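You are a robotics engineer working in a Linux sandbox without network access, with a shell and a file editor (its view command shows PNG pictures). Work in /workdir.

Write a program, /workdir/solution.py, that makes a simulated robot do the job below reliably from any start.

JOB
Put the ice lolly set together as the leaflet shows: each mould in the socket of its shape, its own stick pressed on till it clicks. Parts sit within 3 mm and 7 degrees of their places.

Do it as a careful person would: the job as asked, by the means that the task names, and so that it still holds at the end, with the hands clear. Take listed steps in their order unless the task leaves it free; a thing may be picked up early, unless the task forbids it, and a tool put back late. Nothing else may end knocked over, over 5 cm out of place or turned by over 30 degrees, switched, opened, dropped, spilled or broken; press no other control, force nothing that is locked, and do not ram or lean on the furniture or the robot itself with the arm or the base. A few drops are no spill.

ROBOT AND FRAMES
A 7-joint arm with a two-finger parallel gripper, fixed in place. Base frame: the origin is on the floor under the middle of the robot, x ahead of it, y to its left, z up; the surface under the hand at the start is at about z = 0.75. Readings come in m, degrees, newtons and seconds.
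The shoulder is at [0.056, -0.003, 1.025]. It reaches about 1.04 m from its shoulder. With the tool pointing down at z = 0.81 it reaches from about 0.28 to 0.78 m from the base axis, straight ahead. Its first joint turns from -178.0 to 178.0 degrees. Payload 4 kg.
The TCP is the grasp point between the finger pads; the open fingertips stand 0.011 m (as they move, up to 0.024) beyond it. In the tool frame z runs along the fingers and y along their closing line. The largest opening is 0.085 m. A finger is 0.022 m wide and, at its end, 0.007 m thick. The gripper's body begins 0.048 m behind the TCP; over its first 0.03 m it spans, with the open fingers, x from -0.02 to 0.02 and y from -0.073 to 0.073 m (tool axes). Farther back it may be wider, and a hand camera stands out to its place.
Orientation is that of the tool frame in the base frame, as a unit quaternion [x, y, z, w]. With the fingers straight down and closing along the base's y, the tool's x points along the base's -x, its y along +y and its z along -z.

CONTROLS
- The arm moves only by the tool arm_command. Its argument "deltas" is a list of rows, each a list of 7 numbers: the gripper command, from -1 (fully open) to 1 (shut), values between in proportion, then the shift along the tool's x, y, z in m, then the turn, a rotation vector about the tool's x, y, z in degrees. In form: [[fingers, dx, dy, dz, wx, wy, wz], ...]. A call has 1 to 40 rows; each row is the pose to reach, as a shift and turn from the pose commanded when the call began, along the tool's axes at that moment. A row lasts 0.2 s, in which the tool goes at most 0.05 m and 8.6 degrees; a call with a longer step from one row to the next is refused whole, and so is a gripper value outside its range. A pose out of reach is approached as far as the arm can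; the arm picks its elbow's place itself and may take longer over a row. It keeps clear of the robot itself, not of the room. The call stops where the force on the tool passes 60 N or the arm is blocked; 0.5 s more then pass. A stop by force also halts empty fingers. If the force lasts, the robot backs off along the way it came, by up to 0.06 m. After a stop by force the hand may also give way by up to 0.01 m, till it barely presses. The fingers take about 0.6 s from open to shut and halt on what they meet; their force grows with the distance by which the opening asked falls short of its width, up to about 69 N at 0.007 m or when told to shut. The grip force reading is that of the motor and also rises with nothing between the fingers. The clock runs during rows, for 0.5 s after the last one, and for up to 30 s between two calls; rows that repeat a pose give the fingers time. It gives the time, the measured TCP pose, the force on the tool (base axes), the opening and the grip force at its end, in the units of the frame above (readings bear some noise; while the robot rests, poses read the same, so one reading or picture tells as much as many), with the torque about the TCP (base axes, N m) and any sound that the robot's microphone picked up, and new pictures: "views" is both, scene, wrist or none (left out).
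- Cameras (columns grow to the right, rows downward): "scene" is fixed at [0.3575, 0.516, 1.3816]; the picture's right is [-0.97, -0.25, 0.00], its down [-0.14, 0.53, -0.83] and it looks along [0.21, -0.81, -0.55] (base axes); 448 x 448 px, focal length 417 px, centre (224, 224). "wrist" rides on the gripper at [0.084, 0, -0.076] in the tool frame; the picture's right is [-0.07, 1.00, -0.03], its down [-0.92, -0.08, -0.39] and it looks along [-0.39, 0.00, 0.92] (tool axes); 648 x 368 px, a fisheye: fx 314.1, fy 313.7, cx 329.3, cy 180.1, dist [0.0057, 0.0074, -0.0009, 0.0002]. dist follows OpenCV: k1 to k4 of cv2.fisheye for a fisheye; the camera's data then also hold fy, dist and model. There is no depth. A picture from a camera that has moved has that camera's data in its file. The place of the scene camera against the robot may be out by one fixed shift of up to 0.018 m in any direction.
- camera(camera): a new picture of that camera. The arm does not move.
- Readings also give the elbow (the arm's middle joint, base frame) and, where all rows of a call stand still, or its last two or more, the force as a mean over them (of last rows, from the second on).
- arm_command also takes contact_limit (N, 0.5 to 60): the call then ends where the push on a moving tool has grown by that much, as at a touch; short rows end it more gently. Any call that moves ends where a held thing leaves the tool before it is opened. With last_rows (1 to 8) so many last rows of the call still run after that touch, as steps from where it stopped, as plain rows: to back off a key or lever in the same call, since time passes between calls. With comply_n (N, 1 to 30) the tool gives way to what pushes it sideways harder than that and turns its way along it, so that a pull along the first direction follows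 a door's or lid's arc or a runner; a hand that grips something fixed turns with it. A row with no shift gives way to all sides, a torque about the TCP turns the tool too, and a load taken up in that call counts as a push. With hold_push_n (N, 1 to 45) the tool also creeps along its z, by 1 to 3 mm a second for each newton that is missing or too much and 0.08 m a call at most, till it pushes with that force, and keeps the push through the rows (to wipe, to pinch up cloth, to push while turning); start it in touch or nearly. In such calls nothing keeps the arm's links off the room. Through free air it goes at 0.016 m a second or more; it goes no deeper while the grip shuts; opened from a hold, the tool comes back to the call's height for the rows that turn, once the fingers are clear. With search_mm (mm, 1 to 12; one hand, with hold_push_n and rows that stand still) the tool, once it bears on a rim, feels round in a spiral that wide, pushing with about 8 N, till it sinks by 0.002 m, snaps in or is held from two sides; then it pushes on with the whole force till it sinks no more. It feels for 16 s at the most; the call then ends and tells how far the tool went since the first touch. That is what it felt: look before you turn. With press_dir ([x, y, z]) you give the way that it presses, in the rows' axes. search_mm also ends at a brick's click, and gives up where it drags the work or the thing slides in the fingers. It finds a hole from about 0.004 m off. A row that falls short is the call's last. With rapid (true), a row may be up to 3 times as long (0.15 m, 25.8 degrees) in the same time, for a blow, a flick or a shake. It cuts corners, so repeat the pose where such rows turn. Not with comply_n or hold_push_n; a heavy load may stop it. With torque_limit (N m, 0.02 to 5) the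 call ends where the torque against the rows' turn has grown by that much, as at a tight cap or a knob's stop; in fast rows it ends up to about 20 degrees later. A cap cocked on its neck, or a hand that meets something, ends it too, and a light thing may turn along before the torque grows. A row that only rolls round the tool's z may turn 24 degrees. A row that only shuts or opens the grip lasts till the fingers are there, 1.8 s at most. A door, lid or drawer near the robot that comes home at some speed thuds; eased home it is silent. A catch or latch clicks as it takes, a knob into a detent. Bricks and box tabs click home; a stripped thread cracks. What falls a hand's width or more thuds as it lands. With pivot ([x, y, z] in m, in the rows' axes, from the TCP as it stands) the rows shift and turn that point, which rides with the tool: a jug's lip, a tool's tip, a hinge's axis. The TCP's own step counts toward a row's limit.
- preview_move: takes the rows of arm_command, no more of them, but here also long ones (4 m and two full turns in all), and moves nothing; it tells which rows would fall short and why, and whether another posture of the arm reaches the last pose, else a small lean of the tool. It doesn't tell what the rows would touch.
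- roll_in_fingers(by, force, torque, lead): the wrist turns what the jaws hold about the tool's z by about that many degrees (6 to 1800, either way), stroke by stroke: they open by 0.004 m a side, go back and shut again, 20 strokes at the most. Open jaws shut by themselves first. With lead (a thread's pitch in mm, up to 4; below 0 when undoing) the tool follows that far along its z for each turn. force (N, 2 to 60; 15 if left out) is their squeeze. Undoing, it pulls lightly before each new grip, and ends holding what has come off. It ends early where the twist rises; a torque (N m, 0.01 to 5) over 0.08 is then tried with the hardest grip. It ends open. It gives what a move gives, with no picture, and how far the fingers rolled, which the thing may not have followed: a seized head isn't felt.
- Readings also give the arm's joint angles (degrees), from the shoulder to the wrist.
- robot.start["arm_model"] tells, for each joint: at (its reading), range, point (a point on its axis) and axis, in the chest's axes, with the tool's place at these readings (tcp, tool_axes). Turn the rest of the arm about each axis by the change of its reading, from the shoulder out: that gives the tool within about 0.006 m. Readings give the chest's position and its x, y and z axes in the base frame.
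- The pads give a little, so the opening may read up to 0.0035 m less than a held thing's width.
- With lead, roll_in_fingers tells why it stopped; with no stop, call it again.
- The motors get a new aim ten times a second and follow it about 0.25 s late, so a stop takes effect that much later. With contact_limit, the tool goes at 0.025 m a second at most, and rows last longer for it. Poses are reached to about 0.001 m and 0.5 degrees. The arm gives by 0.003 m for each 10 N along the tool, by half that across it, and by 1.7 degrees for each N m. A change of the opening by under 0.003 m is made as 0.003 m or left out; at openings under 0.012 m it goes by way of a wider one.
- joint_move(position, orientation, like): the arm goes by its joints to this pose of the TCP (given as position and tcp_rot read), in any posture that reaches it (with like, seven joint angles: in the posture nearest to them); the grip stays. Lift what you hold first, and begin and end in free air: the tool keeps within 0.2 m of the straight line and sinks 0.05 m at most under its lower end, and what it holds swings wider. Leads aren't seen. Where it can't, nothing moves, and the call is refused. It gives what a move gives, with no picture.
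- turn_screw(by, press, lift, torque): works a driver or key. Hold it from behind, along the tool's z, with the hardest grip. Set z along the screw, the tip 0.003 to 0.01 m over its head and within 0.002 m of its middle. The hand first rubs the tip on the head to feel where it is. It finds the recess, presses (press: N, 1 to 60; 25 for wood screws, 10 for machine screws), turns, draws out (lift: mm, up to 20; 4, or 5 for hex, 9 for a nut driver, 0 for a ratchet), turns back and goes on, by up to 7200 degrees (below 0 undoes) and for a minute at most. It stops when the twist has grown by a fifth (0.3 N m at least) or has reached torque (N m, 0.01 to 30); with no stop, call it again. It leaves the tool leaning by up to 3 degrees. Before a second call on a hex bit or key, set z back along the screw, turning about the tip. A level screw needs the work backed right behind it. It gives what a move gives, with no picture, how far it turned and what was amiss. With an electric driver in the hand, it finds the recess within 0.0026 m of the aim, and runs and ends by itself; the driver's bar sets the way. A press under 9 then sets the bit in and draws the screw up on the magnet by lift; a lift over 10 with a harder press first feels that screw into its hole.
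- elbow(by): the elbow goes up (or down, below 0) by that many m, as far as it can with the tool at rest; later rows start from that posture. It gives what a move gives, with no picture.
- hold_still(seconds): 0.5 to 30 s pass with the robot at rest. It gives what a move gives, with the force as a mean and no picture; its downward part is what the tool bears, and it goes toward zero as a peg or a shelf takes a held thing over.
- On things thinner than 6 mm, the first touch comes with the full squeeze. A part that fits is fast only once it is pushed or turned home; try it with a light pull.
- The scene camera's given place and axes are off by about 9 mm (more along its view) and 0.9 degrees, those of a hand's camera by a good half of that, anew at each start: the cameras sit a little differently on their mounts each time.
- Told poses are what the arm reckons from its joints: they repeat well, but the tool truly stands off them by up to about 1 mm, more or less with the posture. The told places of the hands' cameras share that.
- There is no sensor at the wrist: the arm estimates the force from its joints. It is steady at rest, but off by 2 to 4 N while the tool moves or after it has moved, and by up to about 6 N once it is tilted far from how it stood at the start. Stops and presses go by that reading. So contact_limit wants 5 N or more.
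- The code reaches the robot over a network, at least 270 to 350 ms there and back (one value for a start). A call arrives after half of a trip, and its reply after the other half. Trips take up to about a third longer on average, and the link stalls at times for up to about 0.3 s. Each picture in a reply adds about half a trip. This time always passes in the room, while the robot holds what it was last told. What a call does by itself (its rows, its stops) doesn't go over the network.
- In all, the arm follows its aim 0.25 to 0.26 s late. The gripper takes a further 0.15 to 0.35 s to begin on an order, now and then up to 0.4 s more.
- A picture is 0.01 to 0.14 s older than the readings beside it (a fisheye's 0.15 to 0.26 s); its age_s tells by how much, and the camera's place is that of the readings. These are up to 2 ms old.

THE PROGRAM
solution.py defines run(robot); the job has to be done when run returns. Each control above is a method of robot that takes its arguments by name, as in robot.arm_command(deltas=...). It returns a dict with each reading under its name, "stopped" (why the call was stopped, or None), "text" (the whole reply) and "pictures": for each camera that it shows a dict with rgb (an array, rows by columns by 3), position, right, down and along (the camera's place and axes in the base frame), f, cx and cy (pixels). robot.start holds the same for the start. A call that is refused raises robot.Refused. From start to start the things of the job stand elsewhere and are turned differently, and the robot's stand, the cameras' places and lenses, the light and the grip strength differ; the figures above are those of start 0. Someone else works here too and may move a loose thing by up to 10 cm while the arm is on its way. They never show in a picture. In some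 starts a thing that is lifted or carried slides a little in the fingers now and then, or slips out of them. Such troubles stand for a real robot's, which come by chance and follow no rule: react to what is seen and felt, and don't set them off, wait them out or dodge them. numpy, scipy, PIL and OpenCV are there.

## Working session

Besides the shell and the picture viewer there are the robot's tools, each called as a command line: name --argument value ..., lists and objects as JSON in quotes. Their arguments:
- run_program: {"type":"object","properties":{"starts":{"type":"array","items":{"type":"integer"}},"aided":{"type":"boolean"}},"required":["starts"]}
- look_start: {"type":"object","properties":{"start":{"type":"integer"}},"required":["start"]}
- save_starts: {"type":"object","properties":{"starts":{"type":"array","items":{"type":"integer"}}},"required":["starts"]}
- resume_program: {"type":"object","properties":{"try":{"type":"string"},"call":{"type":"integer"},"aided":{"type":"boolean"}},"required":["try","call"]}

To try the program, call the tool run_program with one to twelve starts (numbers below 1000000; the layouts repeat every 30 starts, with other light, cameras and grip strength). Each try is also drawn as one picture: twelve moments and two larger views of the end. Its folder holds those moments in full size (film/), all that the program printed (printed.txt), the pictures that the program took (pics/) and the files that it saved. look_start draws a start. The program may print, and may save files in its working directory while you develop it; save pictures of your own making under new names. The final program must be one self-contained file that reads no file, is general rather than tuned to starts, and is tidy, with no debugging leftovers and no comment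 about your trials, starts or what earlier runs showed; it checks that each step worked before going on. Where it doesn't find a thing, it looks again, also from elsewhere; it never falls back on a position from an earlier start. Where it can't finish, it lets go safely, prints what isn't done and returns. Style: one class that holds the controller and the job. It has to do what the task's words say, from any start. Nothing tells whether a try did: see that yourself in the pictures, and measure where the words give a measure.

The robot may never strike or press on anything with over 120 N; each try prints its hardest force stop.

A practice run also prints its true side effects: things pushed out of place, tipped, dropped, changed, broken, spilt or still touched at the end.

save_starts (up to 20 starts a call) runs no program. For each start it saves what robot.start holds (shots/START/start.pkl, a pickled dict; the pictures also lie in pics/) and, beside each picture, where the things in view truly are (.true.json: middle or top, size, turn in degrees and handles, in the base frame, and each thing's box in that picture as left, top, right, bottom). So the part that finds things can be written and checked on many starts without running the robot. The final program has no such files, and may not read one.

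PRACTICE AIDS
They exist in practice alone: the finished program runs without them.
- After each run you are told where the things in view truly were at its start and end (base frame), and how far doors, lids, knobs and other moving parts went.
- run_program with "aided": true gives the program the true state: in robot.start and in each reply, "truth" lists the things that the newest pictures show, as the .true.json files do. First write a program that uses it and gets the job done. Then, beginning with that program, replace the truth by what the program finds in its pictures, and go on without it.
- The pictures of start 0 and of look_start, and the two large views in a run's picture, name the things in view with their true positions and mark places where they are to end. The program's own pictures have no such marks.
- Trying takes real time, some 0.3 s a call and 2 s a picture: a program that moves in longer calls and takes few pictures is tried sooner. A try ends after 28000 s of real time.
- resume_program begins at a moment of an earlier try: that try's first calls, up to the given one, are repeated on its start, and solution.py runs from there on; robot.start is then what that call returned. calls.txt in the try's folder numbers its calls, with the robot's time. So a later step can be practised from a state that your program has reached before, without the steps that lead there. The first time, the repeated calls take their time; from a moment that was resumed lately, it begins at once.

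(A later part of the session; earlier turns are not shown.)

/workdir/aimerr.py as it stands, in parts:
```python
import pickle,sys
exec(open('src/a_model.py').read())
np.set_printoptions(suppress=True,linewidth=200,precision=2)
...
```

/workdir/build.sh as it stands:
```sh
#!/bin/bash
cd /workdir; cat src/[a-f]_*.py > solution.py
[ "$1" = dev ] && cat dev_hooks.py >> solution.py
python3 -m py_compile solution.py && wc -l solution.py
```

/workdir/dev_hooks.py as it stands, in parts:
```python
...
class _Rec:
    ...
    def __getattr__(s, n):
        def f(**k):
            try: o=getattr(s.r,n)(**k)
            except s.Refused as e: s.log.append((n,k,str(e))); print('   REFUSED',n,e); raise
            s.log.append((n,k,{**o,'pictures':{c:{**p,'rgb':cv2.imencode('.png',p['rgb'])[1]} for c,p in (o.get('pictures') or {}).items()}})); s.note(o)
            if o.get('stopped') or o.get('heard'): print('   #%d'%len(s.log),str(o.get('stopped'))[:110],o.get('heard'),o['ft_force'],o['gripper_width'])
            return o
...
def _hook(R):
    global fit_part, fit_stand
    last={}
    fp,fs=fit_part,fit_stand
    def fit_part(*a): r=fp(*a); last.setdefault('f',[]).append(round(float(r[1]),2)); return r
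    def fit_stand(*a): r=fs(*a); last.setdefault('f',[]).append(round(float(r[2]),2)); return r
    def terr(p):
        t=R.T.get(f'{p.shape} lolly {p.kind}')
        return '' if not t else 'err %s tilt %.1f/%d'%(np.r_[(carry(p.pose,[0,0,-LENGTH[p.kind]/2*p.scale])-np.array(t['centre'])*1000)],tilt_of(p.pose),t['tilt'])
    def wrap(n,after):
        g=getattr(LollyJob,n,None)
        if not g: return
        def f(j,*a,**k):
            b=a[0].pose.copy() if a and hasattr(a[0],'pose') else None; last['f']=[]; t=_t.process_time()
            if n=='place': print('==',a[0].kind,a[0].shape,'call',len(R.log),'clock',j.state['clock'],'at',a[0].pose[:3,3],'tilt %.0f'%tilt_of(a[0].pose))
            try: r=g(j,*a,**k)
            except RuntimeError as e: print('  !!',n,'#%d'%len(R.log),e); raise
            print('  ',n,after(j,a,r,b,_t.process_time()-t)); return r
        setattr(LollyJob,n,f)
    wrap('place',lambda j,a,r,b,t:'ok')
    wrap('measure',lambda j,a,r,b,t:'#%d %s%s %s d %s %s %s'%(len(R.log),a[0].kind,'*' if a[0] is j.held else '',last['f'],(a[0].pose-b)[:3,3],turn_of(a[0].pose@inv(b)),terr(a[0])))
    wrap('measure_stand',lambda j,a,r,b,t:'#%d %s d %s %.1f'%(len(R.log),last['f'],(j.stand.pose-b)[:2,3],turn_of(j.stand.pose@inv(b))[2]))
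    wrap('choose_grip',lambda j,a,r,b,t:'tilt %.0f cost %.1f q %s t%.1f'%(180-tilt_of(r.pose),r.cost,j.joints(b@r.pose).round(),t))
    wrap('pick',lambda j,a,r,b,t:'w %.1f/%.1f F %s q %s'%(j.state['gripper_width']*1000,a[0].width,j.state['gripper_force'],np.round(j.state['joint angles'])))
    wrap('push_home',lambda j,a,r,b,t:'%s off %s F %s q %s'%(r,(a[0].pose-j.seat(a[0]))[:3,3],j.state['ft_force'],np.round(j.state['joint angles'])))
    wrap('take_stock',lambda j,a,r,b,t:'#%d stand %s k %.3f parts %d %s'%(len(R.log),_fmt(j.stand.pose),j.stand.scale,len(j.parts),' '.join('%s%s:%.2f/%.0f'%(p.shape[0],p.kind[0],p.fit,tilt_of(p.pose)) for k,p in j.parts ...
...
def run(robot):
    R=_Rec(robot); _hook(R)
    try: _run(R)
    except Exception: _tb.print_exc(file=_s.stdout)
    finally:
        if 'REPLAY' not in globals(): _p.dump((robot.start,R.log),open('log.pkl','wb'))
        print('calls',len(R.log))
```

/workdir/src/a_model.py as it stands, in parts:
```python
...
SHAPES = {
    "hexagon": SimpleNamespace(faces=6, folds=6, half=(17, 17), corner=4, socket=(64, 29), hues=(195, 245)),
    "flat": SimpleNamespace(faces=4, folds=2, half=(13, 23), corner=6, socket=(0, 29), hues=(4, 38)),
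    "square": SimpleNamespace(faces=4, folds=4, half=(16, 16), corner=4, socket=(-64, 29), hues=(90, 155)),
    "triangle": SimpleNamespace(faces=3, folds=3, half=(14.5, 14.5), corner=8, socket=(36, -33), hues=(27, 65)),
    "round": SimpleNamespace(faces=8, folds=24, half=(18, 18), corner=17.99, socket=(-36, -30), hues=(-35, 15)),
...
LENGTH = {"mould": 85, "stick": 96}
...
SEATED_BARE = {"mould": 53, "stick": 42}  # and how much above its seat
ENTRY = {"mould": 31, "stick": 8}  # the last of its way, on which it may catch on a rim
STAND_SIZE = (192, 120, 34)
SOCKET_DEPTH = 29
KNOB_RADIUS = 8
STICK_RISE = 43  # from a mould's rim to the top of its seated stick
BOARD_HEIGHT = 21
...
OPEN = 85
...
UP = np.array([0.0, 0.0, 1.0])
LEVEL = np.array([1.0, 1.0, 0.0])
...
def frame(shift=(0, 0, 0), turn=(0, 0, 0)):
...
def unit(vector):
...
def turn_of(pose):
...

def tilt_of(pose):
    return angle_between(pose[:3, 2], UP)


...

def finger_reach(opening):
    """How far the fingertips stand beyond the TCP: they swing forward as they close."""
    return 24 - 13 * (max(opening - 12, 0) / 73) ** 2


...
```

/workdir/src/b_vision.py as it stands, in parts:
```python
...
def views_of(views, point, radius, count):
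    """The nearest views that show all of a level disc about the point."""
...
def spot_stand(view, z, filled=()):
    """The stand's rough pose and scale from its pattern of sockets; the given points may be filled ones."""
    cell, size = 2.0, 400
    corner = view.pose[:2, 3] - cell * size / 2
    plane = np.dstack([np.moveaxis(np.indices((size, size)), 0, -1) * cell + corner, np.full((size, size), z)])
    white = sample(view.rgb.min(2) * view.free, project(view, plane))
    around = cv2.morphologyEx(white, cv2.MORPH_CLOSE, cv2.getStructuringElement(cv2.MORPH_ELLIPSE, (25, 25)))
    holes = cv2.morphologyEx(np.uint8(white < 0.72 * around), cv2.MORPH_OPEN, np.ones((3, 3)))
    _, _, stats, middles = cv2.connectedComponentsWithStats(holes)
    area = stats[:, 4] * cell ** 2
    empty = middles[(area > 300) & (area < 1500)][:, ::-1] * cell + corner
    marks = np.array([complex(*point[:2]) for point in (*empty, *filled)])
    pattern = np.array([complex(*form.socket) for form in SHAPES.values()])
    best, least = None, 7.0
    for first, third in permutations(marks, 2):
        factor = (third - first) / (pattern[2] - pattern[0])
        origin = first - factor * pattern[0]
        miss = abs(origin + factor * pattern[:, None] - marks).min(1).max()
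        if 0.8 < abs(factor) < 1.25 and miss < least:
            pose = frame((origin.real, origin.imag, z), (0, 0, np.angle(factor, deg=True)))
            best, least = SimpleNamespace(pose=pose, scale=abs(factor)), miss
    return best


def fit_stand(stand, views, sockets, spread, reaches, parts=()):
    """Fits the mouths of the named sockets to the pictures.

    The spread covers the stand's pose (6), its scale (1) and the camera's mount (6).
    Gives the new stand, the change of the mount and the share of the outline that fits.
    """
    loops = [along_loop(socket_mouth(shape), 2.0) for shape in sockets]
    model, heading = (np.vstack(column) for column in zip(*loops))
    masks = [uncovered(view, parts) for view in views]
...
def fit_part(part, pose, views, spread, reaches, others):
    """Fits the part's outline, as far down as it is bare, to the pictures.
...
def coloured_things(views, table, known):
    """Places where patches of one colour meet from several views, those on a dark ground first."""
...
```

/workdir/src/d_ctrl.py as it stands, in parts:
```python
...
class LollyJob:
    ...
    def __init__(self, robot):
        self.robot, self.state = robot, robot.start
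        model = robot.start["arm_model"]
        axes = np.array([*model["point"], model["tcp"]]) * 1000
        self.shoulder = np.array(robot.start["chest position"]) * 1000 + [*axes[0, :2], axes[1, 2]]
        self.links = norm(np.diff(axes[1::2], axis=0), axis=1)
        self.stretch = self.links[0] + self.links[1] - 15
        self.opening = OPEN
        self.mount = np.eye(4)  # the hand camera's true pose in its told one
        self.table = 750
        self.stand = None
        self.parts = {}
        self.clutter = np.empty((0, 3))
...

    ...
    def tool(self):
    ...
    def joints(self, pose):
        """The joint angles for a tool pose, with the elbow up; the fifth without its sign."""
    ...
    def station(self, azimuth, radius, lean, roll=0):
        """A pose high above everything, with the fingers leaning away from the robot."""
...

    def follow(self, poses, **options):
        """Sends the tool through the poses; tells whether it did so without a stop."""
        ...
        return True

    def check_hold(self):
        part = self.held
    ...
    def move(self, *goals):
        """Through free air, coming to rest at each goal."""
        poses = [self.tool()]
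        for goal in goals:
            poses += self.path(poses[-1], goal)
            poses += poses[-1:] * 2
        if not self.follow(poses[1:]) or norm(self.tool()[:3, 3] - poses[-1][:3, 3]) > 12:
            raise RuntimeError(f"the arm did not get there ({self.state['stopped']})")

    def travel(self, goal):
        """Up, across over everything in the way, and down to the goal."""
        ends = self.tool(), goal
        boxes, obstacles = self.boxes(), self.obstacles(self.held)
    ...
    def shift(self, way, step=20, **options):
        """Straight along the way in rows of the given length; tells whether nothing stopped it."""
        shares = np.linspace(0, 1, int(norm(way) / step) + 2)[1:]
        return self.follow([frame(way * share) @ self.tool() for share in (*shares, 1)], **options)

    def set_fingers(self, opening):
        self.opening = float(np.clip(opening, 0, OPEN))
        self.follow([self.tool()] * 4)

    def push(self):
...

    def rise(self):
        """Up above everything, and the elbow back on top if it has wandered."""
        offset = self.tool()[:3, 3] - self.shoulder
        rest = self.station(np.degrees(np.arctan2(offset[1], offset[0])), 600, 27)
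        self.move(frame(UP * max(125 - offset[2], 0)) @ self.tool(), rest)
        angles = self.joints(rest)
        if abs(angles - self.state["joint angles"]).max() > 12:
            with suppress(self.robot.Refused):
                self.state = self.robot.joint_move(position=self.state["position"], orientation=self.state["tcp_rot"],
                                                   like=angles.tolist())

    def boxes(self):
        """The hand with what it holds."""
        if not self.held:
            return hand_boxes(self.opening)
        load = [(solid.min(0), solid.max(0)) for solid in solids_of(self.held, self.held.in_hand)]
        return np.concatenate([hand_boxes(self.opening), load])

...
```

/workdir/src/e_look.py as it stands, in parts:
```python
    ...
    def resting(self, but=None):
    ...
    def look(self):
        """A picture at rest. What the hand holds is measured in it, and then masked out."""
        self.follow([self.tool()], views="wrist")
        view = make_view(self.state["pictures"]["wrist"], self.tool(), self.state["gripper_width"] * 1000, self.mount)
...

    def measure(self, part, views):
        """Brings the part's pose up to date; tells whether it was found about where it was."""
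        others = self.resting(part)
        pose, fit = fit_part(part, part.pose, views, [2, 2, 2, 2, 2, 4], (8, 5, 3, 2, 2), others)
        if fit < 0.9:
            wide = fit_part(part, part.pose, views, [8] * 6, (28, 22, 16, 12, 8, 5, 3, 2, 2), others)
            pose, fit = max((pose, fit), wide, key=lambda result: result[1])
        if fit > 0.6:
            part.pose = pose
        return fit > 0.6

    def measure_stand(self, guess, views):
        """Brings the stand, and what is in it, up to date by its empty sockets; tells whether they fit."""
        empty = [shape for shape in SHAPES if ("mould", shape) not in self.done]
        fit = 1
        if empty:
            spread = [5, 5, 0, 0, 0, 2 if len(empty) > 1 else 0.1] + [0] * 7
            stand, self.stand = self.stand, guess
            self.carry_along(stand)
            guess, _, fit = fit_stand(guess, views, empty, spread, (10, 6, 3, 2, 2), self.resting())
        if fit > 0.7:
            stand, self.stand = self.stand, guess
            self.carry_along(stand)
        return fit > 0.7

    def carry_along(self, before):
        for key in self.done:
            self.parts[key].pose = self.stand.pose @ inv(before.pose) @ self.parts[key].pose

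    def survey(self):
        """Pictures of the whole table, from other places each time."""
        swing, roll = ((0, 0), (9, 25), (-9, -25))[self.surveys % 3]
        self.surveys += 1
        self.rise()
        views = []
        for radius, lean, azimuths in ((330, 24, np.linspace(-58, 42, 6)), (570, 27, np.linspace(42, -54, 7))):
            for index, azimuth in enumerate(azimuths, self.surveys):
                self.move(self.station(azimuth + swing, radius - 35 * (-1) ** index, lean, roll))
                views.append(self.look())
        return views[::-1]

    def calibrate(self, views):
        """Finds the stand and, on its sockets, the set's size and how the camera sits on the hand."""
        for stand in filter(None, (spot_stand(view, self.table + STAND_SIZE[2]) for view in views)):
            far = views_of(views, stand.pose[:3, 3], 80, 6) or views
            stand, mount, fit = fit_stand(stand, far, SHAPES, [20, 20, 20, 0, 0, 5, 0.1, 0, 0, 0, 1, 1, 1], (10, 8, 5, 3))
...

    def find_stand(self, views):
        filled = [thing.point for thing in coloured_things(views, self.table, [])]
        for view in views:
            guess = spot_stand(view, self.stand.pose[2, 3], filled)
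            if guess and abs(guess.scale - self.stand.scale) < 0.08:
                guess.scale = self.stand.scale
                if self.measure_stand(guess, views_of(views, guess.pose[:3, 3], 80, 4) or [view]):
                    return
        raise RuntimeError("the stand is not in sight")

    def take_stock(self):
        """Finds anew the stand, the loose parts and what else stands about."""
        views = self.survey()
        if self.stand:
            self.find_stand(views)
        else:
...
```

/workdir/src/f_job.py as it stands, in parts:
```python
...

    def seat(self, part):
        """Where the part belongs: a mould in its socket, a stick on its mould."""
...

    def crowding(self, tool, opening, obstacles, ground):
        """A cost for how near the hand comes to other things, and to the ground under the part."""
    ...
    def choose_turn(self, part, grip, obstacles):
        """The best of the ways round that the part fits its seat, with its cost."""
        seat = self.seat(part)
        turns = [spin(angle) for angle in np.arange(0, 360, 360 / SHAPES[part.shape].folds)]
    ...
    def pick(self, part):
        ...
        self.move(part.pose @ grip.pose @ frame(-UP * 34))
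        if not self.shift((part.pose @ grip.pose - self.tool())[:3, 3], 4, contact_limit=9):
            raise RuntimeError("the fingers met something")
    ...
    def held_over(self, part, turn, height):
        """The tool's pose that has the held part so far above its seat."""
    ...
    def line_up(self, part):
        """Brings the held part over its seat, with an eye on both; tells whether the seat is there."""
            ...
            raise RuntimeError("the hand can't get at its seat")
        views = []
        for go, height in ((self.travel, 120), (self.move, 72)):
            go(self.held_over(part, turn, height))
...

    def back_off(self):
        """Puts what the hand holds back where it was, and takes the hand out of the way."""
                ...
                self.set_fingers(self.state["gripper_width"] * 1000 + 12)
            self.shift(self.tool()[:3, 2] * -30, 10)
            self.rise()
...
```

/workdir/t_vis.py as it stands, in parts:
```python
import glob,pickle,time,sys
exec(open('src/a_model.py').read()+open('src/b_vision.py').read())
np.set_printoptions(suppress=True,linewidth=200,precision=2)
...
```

```bash
cd /workdir && python3 - <<'E'
def edit(p,*pairs):
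    s=open(p).read()
    for a,b in pairs:
        if isinstance(a,tuple): i=s.index(a[0]); j=s.index(a[1],i); s=s[:i]+b+s[j:]
        else:
            assert a in s,a; s=s.replace(a,b)
    open(p,'w').write(s)
open('ed.py','w').write('''def edit(p,*pairs):
    s=open(p).read()
    for a,b in pairs:
        if isinstance(a,tuple): i=s.index(a[0]); j=s.index(a[1],i); s=s[:i]+b+s[j:]
        else:
            assert a in s,a; s=s.replace(a,b)
    open(p,'w').write(s)
''')
edit('src/d_ctrl.py',
(('    def follow(','    def check_hold'),'''    def follow(self, poses, batch=20, **options):
        """Sends the tool through the poses; tells whether it did so without a stop."""
        for first in range(0, len(poses), batch):
            steps = inv(self.aim) @ np.array(poses[first:first + batch])
            rows = [[1 - 2 * self.opening / OPEN, *step[:3, 3] / 1000, *turn_of(step)] for step in steps]
            self.state = self.robot.arm_command(deltas=np.round(rows, 6).tolist(), **options)
            self.snapped |= "snap" in str(self.state.get("heard"))
            # A stop resets the commanded pose; in free air it is drawn gently to the measured one.
            lag = inv(self.aim @ steps[-1]) @ self.tool()
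            share = 1 if self.state["stopped"] else 0.15 * (self.push() < 5)
            self.aim = rigid(self.aim @ steps[-1] @ frame(lag[:3, 3] * share, turn_of(lag) * share))
            if self.held:
                self.check_hold()
            if self.state["stopped"]:
                return False
            if norm(lag[:3, 3]) + norm(turn_of(lag)) > 8 + norm(self.state["ft_force"]) / 2:
                self.aim = self.tool()
                raise RuntimeError("the arm fell short")
        return True

'''),
("        self.opening = OPEN\n","        self.aim = self.tool()  # the commanded pose, from which rows count\n        self.opening = OPEN\n"),
("poses = [self.tool()]\n        for goal","poses = [self.aim]\n        for goal"),
("if not self.follow(poses[1:]) or norm(self.tool()[:3, 3] - poses[-1][:3, 3]) > 12:\n            raise RuntimeError(f\"the arm did not get there ({self.state['stopped']})\")",
 "if not self.follow(poses[1:]):\n            raise RuntimeError(\"the arm was stopped on its way\")"),
("ends = self.tool(), goal","ends = self.aim, goal"),
("@ self.tool() for share in (*shares, 1)], **options)","@ self.aim for share in (*shares, 1)], 40, **options)"),
("self.follow([self.tool()] * 4)","self.follow([self.aim] * 4)"),
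(('    def rise(','    def boxes'),'''    def rise(self):
        """Up above everything."""
        offset = self.aim[:3, 3] - self.shoulder
        self.move(frame(UP * max(125 - offset[2], 0)) @ self.aim,
                  self.station(np.degrees(np.arctan2(offset[1], offset[0])), 600, 27))
        self.straighten(12)

    def straighten(self, slack):
        """Brings the elbow back on top if it has wandered; only for high in the air."""
        angles = self.joints(self.aim)
        if abs(angles - self.state["joint angles"])[:3].max() > slack:
            with suppress(self.robot.Refused):
                self.state = self.robot.joint_move(position=self.state["position"], orientation=self.state["tcp_rot"],
                                                   like=angles.tolist())
                self.aim = self.tool()

'''))
edit('src/a_model.py',("def tilt_of(pose):",'''def rigid(pose):
    return frame(pose[:3, 3], turn_of(pose))


def tilt_of(pose):'''),("STICK_RISE = 43 ","STICK_RISE = 44 "),
("def finger_reach(",'''def seat_of(part, stand):
    """Where the part belongs: a mould in its socket, a stick on top of that."""
    height = LENGTH["mould"] - SOCKET_DEPTH + STICK_RISE * (part.kind == "stick")
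    return stand.pose @ frame(np.array([*SHAPES[part.shape].socket, height]) * stand.scale)


def finger_reach('''))
edit('src/b_vision.py',
(("    best, least = None, 7.0","def fit_stand"),'''    best, least = None, 22.0
    for (one, other), (first, second) in product(permutations(marks, 2), (pattern[[0, 2]], pattern[[3, 4]])):
        factor = (other - one) / (second - first)
        if 0.8 < abs(factor) < 1.25:
            origin = one - factor * first
            miss = np.minimum(abs(origin + factor * pattern[:, None] - marks).min(1), 12).sum()
            if miss < least:
                pose = frame((origin.real, origin.imag, z), (0, 0, np.angle(factor, deg=True)))
                best, least = SimpleNamespace(pose=pose, scale=abs(factor), miss=miss), miss
    return best


'''))
edit('src/e_look.py',
('self.follow([self.tool()], views="wrist")','self.follow([self.aim], views="wrist")'),
(('    def measure(self','    def calibrate'),'''    def measure(self, part, views):
        """Brings the part's pose up to date; tells whether it was found about where it was."""
        others = self.resting(part)
        pose, fit = fit_part(part, part.pose, views, [2, 2, 2, 2, 2, 4], (8, 5, 3, 2, 2), others)
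        if fit < 0.85:
            far_pose, far_fit = fit_part(part, part.pose, views, [8] * 6, (28, 22, 16, 12, 8, 5, 3, 2, 2), others)
            if far_fit > fit + 0.15:
                pose, fit = far_pose, far_fit
        if fit > 0.6:
            part.pose = pose
        return fit > 0.6

    def measure_stand(self, guess, views):
        """Brings the stand up to date by its sockets or what is in them; gives the shapes that fit."""
        reaches, found = (10, 6, 3, 2, 2), {}
        seated = {key: SimpleNamespace(**vars(self.parts[key]) | {"pose": seat_of(self.parts[key], guess)})
                  for key in self.done}
        for shape, form in SHAPES.items():
            top = seated.get(("stick", shape)) or seated.get(("mould", shape))
            others = [part for part in seated.values() if part.shape != shape]
            if top:
                pose, fit = fit_part(top, top.pose, views, [6, 6, 0.01, 0.01, 0.01, 2], reaches, others)
            else:
                stand, _, fit = fit_stand(guess, views, [shape], [6, 6] + [0] * 11, reaches, others)
                pose = stand.pose @ frame(np.array([*form.socket, 0]) * guess.scale)
            if fit > 0.55:
                found[shape] = complex(*form.socket) * guess.scale, complex(*pose[:2, 3]), fit ** 4
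        if len(found) < 2:
            return set()
        model, seen, weight = map(np.array, zip(*found.values()))
        for _ in range(4):
            model_middle, seen_middle = np.average([model, seen], 1, weight)
            turn = np.exp(1j * np.angle((weight * (seen - seen_middle)) @ (model - model_middle).conj()))
            origin = seen_middle - turn * model_middle
            miss = abs(origin + turn * model - seen)
            weight = weight / (1 + (miss / 2) ** 2)
        if (miss < 2.5).sum() < 2:
            return set()
        self.stand.pose = frame((origin.real, origin.imag, guess.pose[2, 3]), UP * np.angle(turn, deg=True))
        for key in self.done:
            self.parts[key].pose = seat_of(self.parts[key], self.stand)
        return {shape for shape, off in zip(found, miss) if off < 2.5}

    def survey(self):
        """Pictures of the whole table, from other places each time."""
        swing, roll = ((0, 0), (9, 25), (-9, -25))[self.surveys % 3]
        self.surveys += 1
        self.rise()
        views = []
        for radius, lean, azimuths in ((460, 5, np.linspace(-60, 46, 7)), (590, 27, np.linspace(42, -54, 7))):
            for index, azimuth in enumerate(azimuths, self.surveys):
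                self.move(self.station(azimuth + swing, radius - 25 * (-1) ** index, lean, roll))
                self.straighten(40)
                views.append(self.look())
        return views[::-1]

    def stand_guesses(self, views, z, filled=()):
        return sorted(filter(None, (spot_stand(view, z, filled) for view in views)), key=lambda guess: guess.miss)

'''),
("filter(None, (spot_stand(view, self.table + STAND_SIZE[2]) for view in views)):\n            far","self.stand_guesses(views, self.table + STAND_SIZE[2]):\n            far"),
(('    def find_stand(','    def take_stock'),'''    def find_stand(self, views):
        """Finds the stand again, and notes the sockets that have lost their moulds."""
        filled = [thing.point for thing in coloured_things(views, self.table, [])]
        for guess in [self.stand, *self.stand_guesses(views, self.stand.pose[2, 3], filled)]:
            guess.scale = self.stand.scale
            near = views_of(views, guess.pose[:3, 3], 80, 4) or views
            if len(self.measure_stand(guess, near)) >= 3:
                break
        else:
            raise RuntimeError("the stand is not in sight")
        for shape in SHAPES:
            if fit_stand(self.stand, near, [shape], [1, 1] + [0] * 11, (3, 2))[2] > 0.8:
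                self.done -= {("mould", shape), ("stick", shape)}

'''))
edit('src/f_job.py',
(('    def seat(self','    def crowding'),''),
("self.seat(part)","seat_of(part, self.stand)"),
(('        views = []\n        for go, height','    def back_off'),'''        self.travel(self.held_over(part, turn, 120))
        views = [self.look()]
        if part.shape not in self.measure_stand(self.stand, views):
            return False
        self.move(self.held_over(part, turn, 80))
        if not self.measure_stand(self.stand, [self.look(), *views]):
            return False
        self.move(self.held_over(part, turn, 62))
        return True

    def push_home(self, part):
        """Lowers the part by feel, and presses a stick on till it clicks; tells whether it went home."""
        seat, entry = seat_of(part, self.stand)[:3, 3], ENTRY[part.kind] * part.scale
        ahead = unit(self.aim[:3, 0] * LEVEL)  # along the camera's view, where it judges least well

        def lower(goal, step):
            return self.shift(goal - (self.aim @ part.in_hand)[:3, 3], step, contact_limit=7)

        lower(seat + UP * (entry + 5), 5)
        for along, aside in ((0, 0), (-1.5, 0), (1.5, 0), (0, 1.5), (0, -1.5), (-3, 0), (3, 0)):
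            spot = seat + ahead * along + np.cross(UP, ahead) * aside
            self.shift(UP * 3)
            self.shift((spot - (self.aim @ part.in_hand)[:3, 3]) * LEVEL)
            lower(spot - UP * 7, 1.5)
            if self.snapped or part.pose[2, 3] - seat[2] < 5:
                break
            self.shift(UP * 2)
        else:
            return False
        for _ in range(14):
            if part.kind == "mould" or self.snapped or self.push() > 48:
                break
            self.shift(-UP * 1.3)
        return part.kind == "mould" or self.snapped

    def let_go(self):
        """Opens the fingers a little and draws them back, making sure that the part stays behind."""
        part, self.held = self.held, None
        self.shift(UP * np.clip(self.push() / 6, 0.1, 8), 2)
        for opening in (4, 9, 13):
            self.set_fingers(part.width + opening)
            self.shift(-UP * 4, 1.5, contact_limit=7)
            self.set_fingers(part.width + opening + 5)
            back = self.aim[:3, 2] * -20
            self.shift(back, 10)
            view, along = self.look(), self.tool() @ part.in_hand
            stayed, clung = (fit_part(part, pose, [view], [1, 1, 1, 1, 1, 2], (8, 5, 3, 2), [])[1]
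                             for pose in (part.pose, along))
            if stayed >= clung:
                break
            self.shift(-back, 2, contact_limit=7)
        self.shift(self.aim[:3, 2] * -45, 15)

    def place(self, part):
        if not self.held:
            self.pick(part)
        for _ in range(4):
            if not self.line_up(part):
                self.take_stock()
            elif self.push_home(part):
                break
            else:
                self.shift(UP * 60, 12)
        else:
            raise RuntimeError("it does not go in")
        part.bare = SEATED_BARE[part.kind]
        self.let_go()
        self.done.add((part.kind, part.shape))
        if part.shape not in self.measure_stand(self.stand, [self.look()]):
            self.take_stock()
        if (part.kind, part.shape) not in self.done:
            raise RuntimeError("it did not stay in its place")

'''),
("self.shift(self.tool()[:3, 2] * -30, 10)","self.shift(self.aim[:3, 2] * -30, 10)"),
("self.shift((part.pose @ grip.pose - self.tool())[:3, 3], 4, contact_limit=9)","self.shift((part.pose @ grip.pose - self.aim)[:3, 3], 4, contact_limit=8)"),
)
edit('dev_hooks.py',("j.seat(a[0])","seat_of(a[0],j.stand)"),
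("'#%d %s d %s %.1f'%(len(R.log),last['f'],(j.stand.pose-b)[:2,3],turn_of(j.stand.pose@inv(b))[2]))","'#%d %s d %s %.1f %s'%(len(R.log),last['f'],(j.stand.pose-b)[:2,3],turn_of(j.stand.pose@inv(b))[2],'err %s'%(j.stand.pose[:3,3]-np.array(R.T['lolly stand']['centre'])*1000-UP*17*j.stand.scale) if 'lolly stand' in R.T else ''))\n    wrap('let_go',lambda j,a,r,b,t:last['f'])"),
("str(o.get('stopped'))[:110]","str(o.get('stopped')).split(';')[0].replace('the force on the tool changed by as much as was asked','touch')[:90]"))
E
./build.sh dev
cat > brief.sh <<'E'
#!/bin/bash
# brief.sh RUN : only the notable lines
for r in "$@"; do echo "--- $r"; grep -E "==|^The |^Not |push_home|#[0-9]+ (stopped|None)|REFUSED|Error|take_stock" /workdir/runs/$r/printed.txt | sed -E 's/ clock [0-9.]+//; s/stopped in row [0-9]+: //; s/ F \[.*\] q / q /; s/ (None|snap|thud) \[.*/ \1/; s/ +/ /g' | awk '/^==|^The|^Not|take_stock/{printf "\n"} {printf "%s", $0} END{print ""}' | cut -c1-260; done
E
chmod +x brief.sh
```

```text
1201 solution.py
```

```bash
cd /workdir && python3 - <<'E'
from ed import edit
edit('dev_hooks.py',("""    R=_Rec(robot); _hook(R)
""","""    R=_Rec(robot); _hook(R); out=_s.stdout
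    if 'REPLAY' not in globals(): _s.stdout=open('dev.txt','w',buffering=1)
"""),("        print('calls',len(R.log))","""        if 'REPLAY' not in globals():
            _s.stdout.close(); _s.stdout=out; print(''.join(l for l in open('dev.txt') if l.startswith(('The ','Not ')) or 'Error' in l))"""))
E
sed -i 's/printed.txt/dev.txt/' brief.sh; ./build.sh dev
```

```text
1203 solution.py
```

run_program --starts '[2,3,6]' --aided true

```text
start 2: the program ran to its end; ended at 1040 s after 500 calls; force stops 0; side effects: none; picture: runs/016_start2/film.png
truly, at the start (base frame, m): lolly stand middle [0.559, -0.303, 0.763], turned -3.0 degrees; round lolly mould middle [0.549, -0.607, 0.813], turned -137.0 degrees; square lolly mould middle [0.363, -0.52, 0.813], turned 20.0 degrees; flat lolly mould middle [0.559, -0.5, 0.813], turned -17.0 degrees; hexagon lolly mould middle [0.442, -0.601, 0.813], turned -14.0 degrees; triangle lolly mould middle [0.457, -0.495, 0.813], turned 143.0 degrees; round lolly stick middle [0.679, -0.062, 0.824], turned 11.0 degrees; square lolly stick middle [0.712, 0.059, 0.824], turned -92.0 degrees; flat lolly stick middle [0.592, -0.044, 0.824], turned 114.0 degrees; hexagon lolly stick middle [0.506, 0.004, 0.824], turned 89.0 degrees; triangle lolly stick middle [0.601, 0.065, 0.824], turned 54.0 degrees; stick board middle [0.626, 0.035, 0.784], turned 74.0 degrees; washing-up liquid middle [0.313, -0.271, 0.841], turned 57.0 degrees
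truly, at the end (base frame, m): lolly stand middle [0.559, -0.303, 0.763], turned -2.0 degrees; round lolly mould middle [0.52, -0.334, 0.796], turned -149.0 degrees; square lolly mould middle [0.493, -0.27, 0.796], turned -2.0 degrees; flat lolly mould middle [0.56, -0.273, 0.796], turned -3.0 degrees; hexagon lolly mould middle [0.629, -0.276, 0.796], turned -3.0 degrees; triangle lolly mould middle [0.598, -0.341, 0.796], turned -122.0 degrees; round lolly stick middle [0.52, -0.334, 0.837], turned 7.0 degrees; square lolly stick middle [0.493, -0.27, 0.837], turned -91.0 degrees; flat lolly stick middle [0.56, -0.273, 0.837], turned 177.0 degrees; hexagon lolly stick middle [0.629, -0.276, 0.837], turned 57.0 degrees; triangle lolly stick middle [0.596, -0.34, 0.837], turned -3.0 degrees
truly, parts that move: kitchen scale tare button slides from 0 (shut) to 2 (open) mm: -0 at the start, -0 to -0 on the way, -0 at the end
Not in place: the flat mould.

start 3: the program ran to its end; ended at 650 s after 307 calls; force stops 0; side effects: none; picture: runs/016_start3/film.png
truly, at the start (base frame, m): lolly stand middle [0.519, 0.002, 0.762], turned 115.0 degrees; round lolly mould middle [0.623, -0.238, 0.806], turned 128.0 degrees; square lolly mould middle [0.704, -0.296, 0.806], turned -52.0 degrees; flat lolly mould middle [0.538, -0.346, 0.806], turned 174.0 degrees; hexagon lolly mould middle [0.53, -0.251, 0.806], turned -120.0 degrees; triangle lolly mould middle [0.627, -0.333, 0.806], turned -26.0 degrees; round lolly stick middle [0.47, 0.216, 0.811], turned 64.0 degrees; square lolly stick middle [0.455, 0.333, 0.816], turned -27.0 degrees; flat lolly stick middle [0.556, 0.33, 0.816], turned -60.0 degrees; hexagon lolly stick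 middle [0.621, 0.274, 0.811], turned 1.0 degrees; triangle lolly stick middle [0.559, 0.234, 0.816], turned -120.0 degrees; stick board middle [0.534, 0.258, 0.78], turned -100.0 degrees; kitchen scale middle [0.379, 0.573, 0.755], turned -124.0 degrees; kitchen scale tare button middle [0.277, 0.575, 0.765], slid to -0.0 (shut 0.0, open 0.002); spray bottle middle [0.629, 0.599, 0.881], turned 109.0 degrees; clear hopper middle [0.372, -0.05, 0.793], turned -147.0 degrees
truly, at the end (base frame, m): lolly stand middle [0.519, 0.002, 0.762], turned 114.0 degrees; round lolly mould middle [0.559, -0.017, 0.791], turned 69.0 degrees; square lolly mould middle [0.519, -0.063, 0.791], turned -67.0 degrees; flat lolly mould middle [0.494, -0.009, 0.791], turned 114.0 degrees; hexagon lolly mould middle [0.469, 0.046, 0.791], turned -6.0 degrees; triangle lolly mould middle [0.534, 0.047, 0.791], turned -6.0 degrees; round lolly stick middle [0.559, -0.017, 0.827], turned 0.0 degrees; square lolly stick middle [0.519, -0.063, 0.827], turned 24.0 degrees; flat lolly stick middle [0.494, -0.009, 0.827], turned -66.0 degrees; hexagon lolly stick middle [0.469, 0.046, 0.827], turned -125.0 degrees; triangle lolly stick middle [0.534, 0.046, 0.827], turned -126.0 degrees; lolly leaflet middle [0.869, 0.016, 0.879], turned -87.0 degrees
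truly, parts that move: kitchen scale tare button slides from 0 (shut) to 2 (open) mm: -0 at the start, -0 to -0 on the way, -0 at the end
The set is put together.

start 6: the program ran to its end; ended at 2697 s after 1229 calls; force stops 0; side effects: none; picture: runs/016_start6/film.png
truly, at the start (base frame, m): lolly stand middle [0.587, -0.143, 0.756], turned 71.0 degrees; round lolly mould middle [0.663, 0.131, 0.799], turned -156.0 degrees; square lolly mould middle [0.687, 0.036, 0.799], turned 5.0 degrees; flat lolly mould middle [0.53, 0.104, 0.799], turned 133.0 degrees; hexagon lolly mould middle [0.584, 0.181, 0.799], turned -93.0 degrees; triangle lolly mould middle [0.606, 0.057, 0.799], turned -67.0 degrees; round lolly stick middle [0.455, -0.561, 0.809], turned -105.0 degrees; square lolly stick middle [0.466, -0.468, 0.809], turned -130.0 degrees; flat lolly stick middle [0.553, -0.482, 0.809], turned -65.0 degrees; hexagon lolly stick middle [0.628, -0.522, 0.809], turned -90.0 degrees; triangle lolly stick middle [0.547, -0.576, 0.809], turned -125.0 degrees; spray bottle middle [0.371, -0.129, 0.875], turned 63.0 degrees; mould board middle [0.629, 0.127, 0.755], turned -117.0 degrees; kitchen roll middle [0.304, -0.299, 0.855], turned 67.0 degrees
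truly, at the end (base frame, m): lolly stand middle [0.588, -0.143, 0.756], turned 71.0 degrees; round lolly mould middle [0.603, -0.184, 0.784], turned 116.0 degrees; square lolly mould middle [0.543, -0.19, 0.784], turned -110.0 degrees; flat lolly mould middle [0.562, -0.134, 0.784], turned -110.0 degrees; hexagon lolly mould middle [0.582, -0.078, 0.784], turned -110.0 degrees; triangle lolly mould middle [0.627, -0.123, 0.784], turned -169.0 degrees; round lolly stick middle [0.455, -0.56, 0.809], turned -105.0 degrees; square lolly stick middle [0.466, -0.467, 0.809], turned -130.0 degrees; flat lolly stick middle [0.553, -0.482, 0.809], turned -65.0 degrees; hexagon lolly stick middle [0.628, -0.522, 0.809], turned -85.0 degrees; triangle lolly stick middle [0.547, -0.576, 0.809], turned -125.0 degrees; kitchen roll middle [0.304, -0.299, 0.855], turned 67.0 degrees
truly, parts that move: kitchen scale tare button slides from 0 (shut) to 2 (open) mm: -0 at the start, -0 to -0 on the way, -0 at the end
The hexagon stick: it does not go in.
The hexagon stick: it does not go in.
The hexagon stick: it does not go in.
The hexagon stick: it does not go in.
The hexagon stick: it does not go in.
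The hexagon stick: it does not go in.
Not in place: the hexagon stick, the flat stick, the square stick, the triangle stick, the round stick.
```

```bash
cd /workdir; ./brief.sh 016_start2 016_start3; ./brief.sh 016_start6 | head -12; grep -h measure_stand runs/016_start2/dev.txt | cut -c1-130;  grep -h measure_stand runs/016_start6/dev.txt | sed -n 14,22p | cut -c1-130; grep -h let_go runs/016*/dev.txt | tr -d '\n' | sed 's/ *let_go//g'
```

```text
--- 016_start2

 take_stock #42 stand [ 558.9 -303.3 780.4] [ 0. 0. -2.5] k 1.063 parts 10 ss:0.99/0 rs:0.98/0 hs:1.00/0 ts:0.98/0 fs:1.00/1 tm:1.00/1 fm:1.00/1 rm:1.00/0 hm:1.00/0 sm:0.99/0
== mould hexagon call 42 at [ 441.5 -601.3 859.8] tilt 0 push_home True off [ 0.2 0.1 -6.1] q [ -2. 51. 38. 78. -26. 48. -22.]
== mould flat call 67 at [ 558.8 -499.9 859.2] tilt 1 #84 touch None push_home True off [0.4 0.5 2. ] q [-25. 39. 13. 94. -26. 38. 51.]
== mould square call 92 at [ 362.6 -520.7 858. ] tilt 0 #109 touch None push_home True off [0.1 0.8 0.7] q [ -8. 43. 40. 91. -31. 57. -34.]
== mould triangle call 119 at [ 457.2 -494.5 859.4] tilt 1 #138 touch None push_home True off [-0.7 -0. 0.5] q [-38. 51. -8. 66. 3. 58. 30.]
== mould round call 146 at [ 548. -607.2 858.7] tilt 0 #163 touch None #167 touch None #171 touch None #175 touch None #179 touch None #183 touch None #187 touch None push_home False off [ 1.1 -3. 30.7] q [ -2. 38. 30. 103. 17. 25. -63.]
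 take_stock #221 stand [ 559.2 -303.6 780.4] [ 0. 0. -2.5] k 1.063 parts 10 rm:1.00/11 ts:1.00/0 hs:1.00/0 ss:0.97/1 fs:0.99/0 rs:1.00/0 #231 touch None push_home True off [ 0. -0.1 0.2] q [-13. 38. 16. 103. 29. 24. -72.]
== stick hexagon call 239 at [505.6 3.6 873.6] tilt 0
 take_stock #279 stand [ 558.7 -304.4 780.4] [ 0. 0. -2.6] k 1.063 parts 10 hs:1.00/22 ss:0.99/1 fs:1.00/1 rs:0.96/1 ts:0.98/0 #289 touch None #292 None snap push_home True off [ 0.9 0.3 -0.9] q [-30. 47. -8. 65. 6. 63. 1.]
== stick flat call 300 at [591.7 -44.2 874.2] tilt 1 #314 touch None #317 touch None #321 touch None #325 touch None #329 touch None #333 touch None #337 touch None #341 touch None push_home False off [ 2.4 -0.3 11.8] q [-32. 44. -9. 68. 8. 69. 20.]
 take_stock #374 stand [ 559.1 -304.6 780.4] [ 0. 0. -2.6] k 1.063 parts 9 fs:1.00/27 ss:0.99/1 ts:0.98/0 rs:0.96/1 #384 touch None #388 touch None #392 touch None #396 touch None #400 touch None #404 touch None #410 None snap push_home True off [-2.4 -0.9 -0.
== stick square call 418 at [712.1 59.1 873.3] tilt 1 #435 touch snap push_home True off [ 0.4 -0.3 -0.8] q [-39. 34. -8. 92. 3. 51. 23.]
== stick triangle call 443 at [600.9 64.7 873.8] tilt 0 #461 touch None #464 None snap push_home True off [ 0.7 -0.1 -0.4] q [-31. 49. 2. 61. -0. 66. -16.]
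== stick round call 472 at [678.3 -61.1 873.5] tilt 1 #489 touch snap push_home True off [0.4 0.2 4.9] q [-42. 43. -10. 73. 7. 64. 46.]
Not in place: the flat mould.
--- 016_start3

 take_stock #44 stand [518.6 1.6 778.4] [ 0. 0. 114.4] k 0.937 parts 10 rm:0.99/0 sm:0.99/0 hs:0.96/0 fm:1.00/1 hm:0.99/1 rs:1.00/1 tm:1.00/1 ts:1.00/1 ss:1.00/1 fs:1.00/1
== mould hexagon call 44 at [ 529. -251.8 847.2] tilt 1 #62 touch None push_home True off [ 0.2 -0.1 -2.2] q [ 8. 30. 5. 111. -7. 38. 56.]
== mould flat call 70 at [ 537. -346.4 846.7] tilt 1 #87 touch None push_home True off [0.3 0.5 0.1] q [ 22. 35. 33. 108. -24. 43. -43.]
== mould square call 95 at [ 703.4 -297.1 846.6] tilt 0 #112 touch None push_home True off [ 0.1 0.2 -0.4] q [ 27. 37. 38. 109. -16. 34. -50.]
== mould triangle call 122 at [ 626. -334.5 846.9] tilt 1 #140 touch None push_home True off [ 0.8 0.2 -0.3] q [ 5. 34. -1. 103. 3. 38. -14.]
== mould round call 148 at [ 622.2 -239.2 847.5] tilt 0 #165 touch None push_home True off [ 0. -0. -3.9] q [ 2. 39. 6. 94. -4. 46. -30.]
== stick hexagon call 173 at [621.2 273.3 854.5] tilt 0 #192 touch snap push_home True off [ 0.7 0.1 -0.7] q [ 12. 27. 8. 107. -5. 47. -51.]
== stick flat call 200 at [555. 329.6 859.8] tilt 1 #214 touch None #217 touch None #221 touch snap push_home True off [-0.9 -0.1 -1.3] q [ -5. 30. -6. 103. 6. 49. 20.]
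== stick square call 229 at [454.1 332.6 860.2] tilt 1 #246 touch snap push_home True off [ 0.3 0.1 -0.8] q [-12. 33. -6. 96. 5. 52. 43.]
== stick triangle call 254 at [558.1 233.7 859.7] tilt 1 #268 touch None #271 touch snap push_home True off [1. 0.3 0. ] q [ -2. 34. -11. 94. 8. 53. 42.]
== stick round call 279 at [469.5 215.9 855.3] tilt 1 #296 touch snap push_home True off [ 0.6 0. -0.6] q [ 4. 35. 11. 92. -9. 53. -39.]
The set is put together.
--- 016_start6

 take_stock #42 stand [ 587.2 -142.3 771.2] [ 0. 0. 71.] k 0.926 parts 10 rm:1.00/0 sm:1.00/1 ss:0.98/1 fm:1.00/0 tm:1.00/1 rs:0.99/2 hm:1.00/0 fs:0.99/1 hs:0.97/1 ts:0.98/1
== mould hexagon call 42 at [584.2 181.2 839.3] tilt 0 #60 touch None push_home True off [-0. 0.3 0.6] q [ 8. 43. 27. 90. -24. 51. 38.]
== mould flat call 68 at [530.3 104.6 839.2] tilt 0 #86 touch None push_home True off [-0.2 -0.1 0.3] q [-2. 42. 17. 89. -9. 50. 91.]
== mould square call 94 at [687.5 35.9 839.5] tilt 1 #112 touch None push_home True off [0.4 0.2 0.1] q [ 8. 51. 53. 89. -43. 63. -54.]
== mould triangle call 123 at [604.6 56.9 838.8] tilt 1 #142 touch None push_home True off [-0.4 0.3 -1. ] q [ -5. 47. 12. 76. -8. 55. -33.]
== mould round call 150 at [662.9 131.3 839.2] tilt 0 #169 touch None push_home True off [-0. 0.4 -1.7] q [-12. 47. 11. 77. -8. 56. -23.]
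== stick hexagon call 177 at [ 629.3 -522.2 852.7] tilt 1
 take_stock #217 stand [ 588.2 -143.3 771.2] [ 0. 0. 70.6] k 0.926 parts 10 hs:0.97/12 rs:0.98/2 fs:0.99/1 ss:0.97/1 ts:0.96/1
 take_stock #249 stand [ 588.4 -143.4 771.2] [ 0. 0. 70.4] k 0.926 parts 10 hs:0.97/9 ss:0.99/1 rs:0.99/1 fs:0.98/0 ts:1.00/0
 take_stock #281 stand [ 588.4 -143. 771.2] [ 0. 0. 70.5] k 0.926 parts 10 hs:0.97/2 fs:0.99/1 ss:0.97/2 rs:0.99/2 ts:0.97/2
   measure_stand #52 [1.0, 1.0, 1.0, 1.0, 1.0] d [-0.1  0. ] -0.0 err [-0.2 -0.3 -0.7]
   measure_stand #54 [0.98, 1.0, 1.0, 0.98, 1.0] d [0.  0.1] 0.0 err [-0.1 -0.2 -0.7]
   measure_stand #67 [0.78, 1.0, 0.87, 1.0, 1.0] d [0.1 0.2] 0.0 err [-0.  -0.1 -1.7]
   measure_stand #77 [1.0, 0.73, 0.0, 1.0, 0.8] d [-0.  -0.4] -0.1 err [-0.1 -0.5 -1.7]
   measure_stand #79 [1.0, 1.0, 0.0, 1.0, 1.0] d [-0.1  0. ] 0.0 err [-0.2 -0.5 -1.7]
   measure_stand #92 [1.0, 1.0, 1.0, 1.0, 0.97] d [ 0.1 -0.1] -0.0 err [-0.1 -0.6 -0.7]
   measure_stand #102 [0.76, 0.82, 1.0, 1.0, 1.0] d [0.3 0.4] 0.1 err [ 0.2 -0.1 -0.7]
   measure_stand #104 [0.85, 0.88, 0.95, 1.0, 0.99] d [ 0. -0.] 0.0 err [ 0.3 -0.1 -0.7]
   measure_stand #117 [0.85, 0.94, 0.99, 1.0, 0.86] d [ 0. -0.] -0.1 err [ 0.3 -0.1 -0.7]
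   measure_stand #131 [0.28, 1.0, 0.2, 1.0, 0.0] d [-0.7 -0.2] 0.8 err [-0.4 -0.3 -0.7]
   measure_stand #133 [0.49, 1.0, 0.17, 1.0, 0.0] d [ 0.  -0.2] 0.0 err [-0.4 -0.5 -0.7]
   measure_stand #146 [0.56, 0.98, 0.0, 0.99, 0.98] d [0.  0.2] -0.5 err [-0.4 -0.2 -0.7]
   measure_stand #156 [0.96, 0.0, 0.72, 0.94, 0.93] d [0.4 0. ] -0.2 err [-0.  -0.2 -0.7]
   measure_stand #158 [0.98, 0.0, 0.69, 0.86, 0.82] d [-0.1  0.2] -0.0 err [-0.1 -0.  -0.7]
   measure_stand #191 [1.0, 0.0, 0.7, 0.85, 0.3] d [ 0.3 -0.1] 0.1 err [ 0.2 -0.1 -0.7]
   measure_stand #221 [0.85, 0.98, 0.92, 0.97, 1.0] d [-0.1 -0.5] -0.1 err [ 0.2 -0.6 -0.7]
   measure_stand #224 [0.98, 0.38, 0.97, 0.86, 0.77] d [-0.2  0.3] 0.0 err [-0.  -0.2 -0.7]
   measure_stand #226 [0.98, 0.35, 0.73, 0.79, 1.0] d [-0.1  0.1] 0.0 err [-0.1 -0.2 -0.7]
   measure_stand #239 [0.47, 1.0, 0.59, 0.9, 1.0] d [-0.2 -0. ] 0.0 err [-0.4 -0.2 -0.7]
   measure_stand #250 [0.53, 0.0, 0.0, 1.0, 1.0] d [-0.6 -0.4] 0.1 err [-1.  -0.6 -0.7]
   measure_stand #279 [0.92, 0.91, 0.76, 0.85, 0.88] d [ 0.7 -0.8] -0.3 err [-0.3 -1.4 -0.7]
   measure_stand #282 [0.57, 0.0, 0.0, 1.0, 0.94] d [-0.8  0.5] 0.6 err [-1.1 -0.9 -0.7]
   measure_stand #284 [0.53, 0.0, 0.17, 1.0, 0.97] d [-0.2 -0.1] -0.1 err [-1.3 -1.  -0.7]
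   measure_stand #300 [0.88, 1.0, 0.88, 1.0, 0.75] d [0.5 0.1] -0.2 err [-0.8 -0.8 -0.7]
   measure_stand #310 [1.0, 0.84, 0.0, 0.95, 0.61] d [ 0.7 -0.1] 0.0 err [-0.2 -0.9 -0.7]
   measure_stand #312 [1.0, 0.75, 0.0, 0.95, 0.71] d [0.1 0. ] -0.1 err [-0.  -0.9 -0.7]
   measure_stand #345 [1.0, 0.06, 0.0, 0.84, 0.69] d [0.3 0.3] -0.2 err [ 0.3 -0.6 -0.7]
   measure_stand #374 [0.82, 0.0, 0.87, 0.89, 0.94] d [-0.2 -0.9] 0.1 err [ 0.1 -1.6 -0.7]
   measure_stand #377 [1.0, 0.67, 0.0, 0.8, 0.79] d [-0.1  1. ] -0.2 err [ 0.  -0.5 -0.7]
   measure_stand #379 [1.0, 0.54, 0.0, 0.84, 0.83] d [ 0.1 -0.1] 0.1 err [ 0.1 -0.6 -0.7]
   measure_stand #418 [1.0, 0.85, 0.85, 0.92, 0.57] d [-0.2 -0.4] 0.1 err [-0.1 -1.  -0.7]
   measure_stand #428 [0.0, 1.0, 0.55, 0.76, 0.68] d [-0.5  0.5] 0.4 err [-0.6 -0.5 -0.7]
   measure_stand #430 [0.0, 0.99, 0.55, 0.72, 0.67] d [ 0. -0.] -0.0 err [-0.6 -0.5 -0.7]
   measure_stand #443 [0.0, 1.0, 0.74, 0.0, 0.6] d [-0.1  0.1] -0.4 err [-0.7 -0.5 -0.7]
   measure_stand #454 [0.82, 0.53, 0.2, 0.93, 0.93] d [0.4 0.6] -0.1 err [-0.3  0.1 -0.7]
   measure_stand #456 [0.84, 0.88, 0.93, 0.88, 0.95] d [-0.3 -0. ] 0.2 err [-0.6  0.1 -0.7]
   measure_stand #472 [0.8, 0.66, 0.77, 0.85, 0.96] d [ 0.1 -0.2] -0.3 err [-0.6 -0.1 -0.7]
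   measure_stand #482 [0.0, 1.0, 0.83, 1.0, 0.73] d [ 0.1 -0.3] 0.6 err [-0.5 -0.4 -0.7]
   measure_stand #484 [0.0, 0.96, 0.8, 1.0, 0.61] d [ 0. -0.] 0.1 err [-0.5 -0.4 -0.7]
   measure_stand #497 [0.0, 0.97, 0.82, 1.0, 0.82] d [0.1 0. ] 0.0 err [-0.4 -0.4 -0.7]
   measure_stand #164 [0.0, 0.0, 1.0, 1.0, 1.0] d [-0.1  0. ] -0.0 err [ 0.5  0.6 -0.5]
   measure_stand #177 [0.25, 0.66, 1.0, 1.0, 0.98] d [0.2 0.1] -0.0 err [-0.3  0.7 -0.5]
   measure_stand #188 [0.23, 0.0, 0.0, 1.0, 0.62] d [ 0.3 -0.8] -0.4 err [-0.  -0.1 -0.5]
   measure_stand #217 [0.95, 1.0, 0.97, 1.0, 1.0] d [ 0.2 -0.1] 0.1 err [ 0.2 -0.3 -0.5]
   measure_stand #220 [0.12, 0.0, 0.0, 1.0, 0.3] d [0. 0.] 0.0 err [ 0.2 -0.3 -0.5]
   measure_stand #249 [0.91, 0.97, 0.89, 0.99, 1.0] d [ 0.2 -0.1] -0.2 err [ 0.4 -0.4 -0.5]
   measure_stand #252 [0.12, 0.0, 0.0, 0.94, 0.45] d [0. 0.] -0.0 err [ 0.4 -0.4 -0.5]
   measure_stand #281 [0.91, 0.96, 0.93, 1.0, 0.99] d [0.  0.4] 0.1 err [ 0.4  0.  -0.5]
   measure_stand #284 [0.15, 0.0, 0.0, 1.0, 0.47] d [0. 0.] -0.0 err [ 0.4  0.  -0.5]
 [0.74, 0.45] [0.66, 0.29] [0.99, 0.53] [0.96, 0.57] [0.86, 0.11] [0.8, 0.17] [0.84, 0.25] [0.74, 0.02] [0.77, 0.29] [0.77, 0.04] [0.93, 0.53] [0.98, 0.56] [0.99, 0.37] [0.89, 0.41] [0.79, 0.55] [0.78, 0.23] [0.74, 0.05] [0.8, 0.16] [0.74, 0.05] [0.97, 0.11] [0.98, 0.47] [0.87, 0.53] [1.0, 0.51] [0.88, 0.37] [0.77, 0.51] [1.0, 0.0] [1.0, 0.15] [1.0, 0.0] [1.0, 0.0] [1.0, 0.18] [0.99, 0.16]
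```

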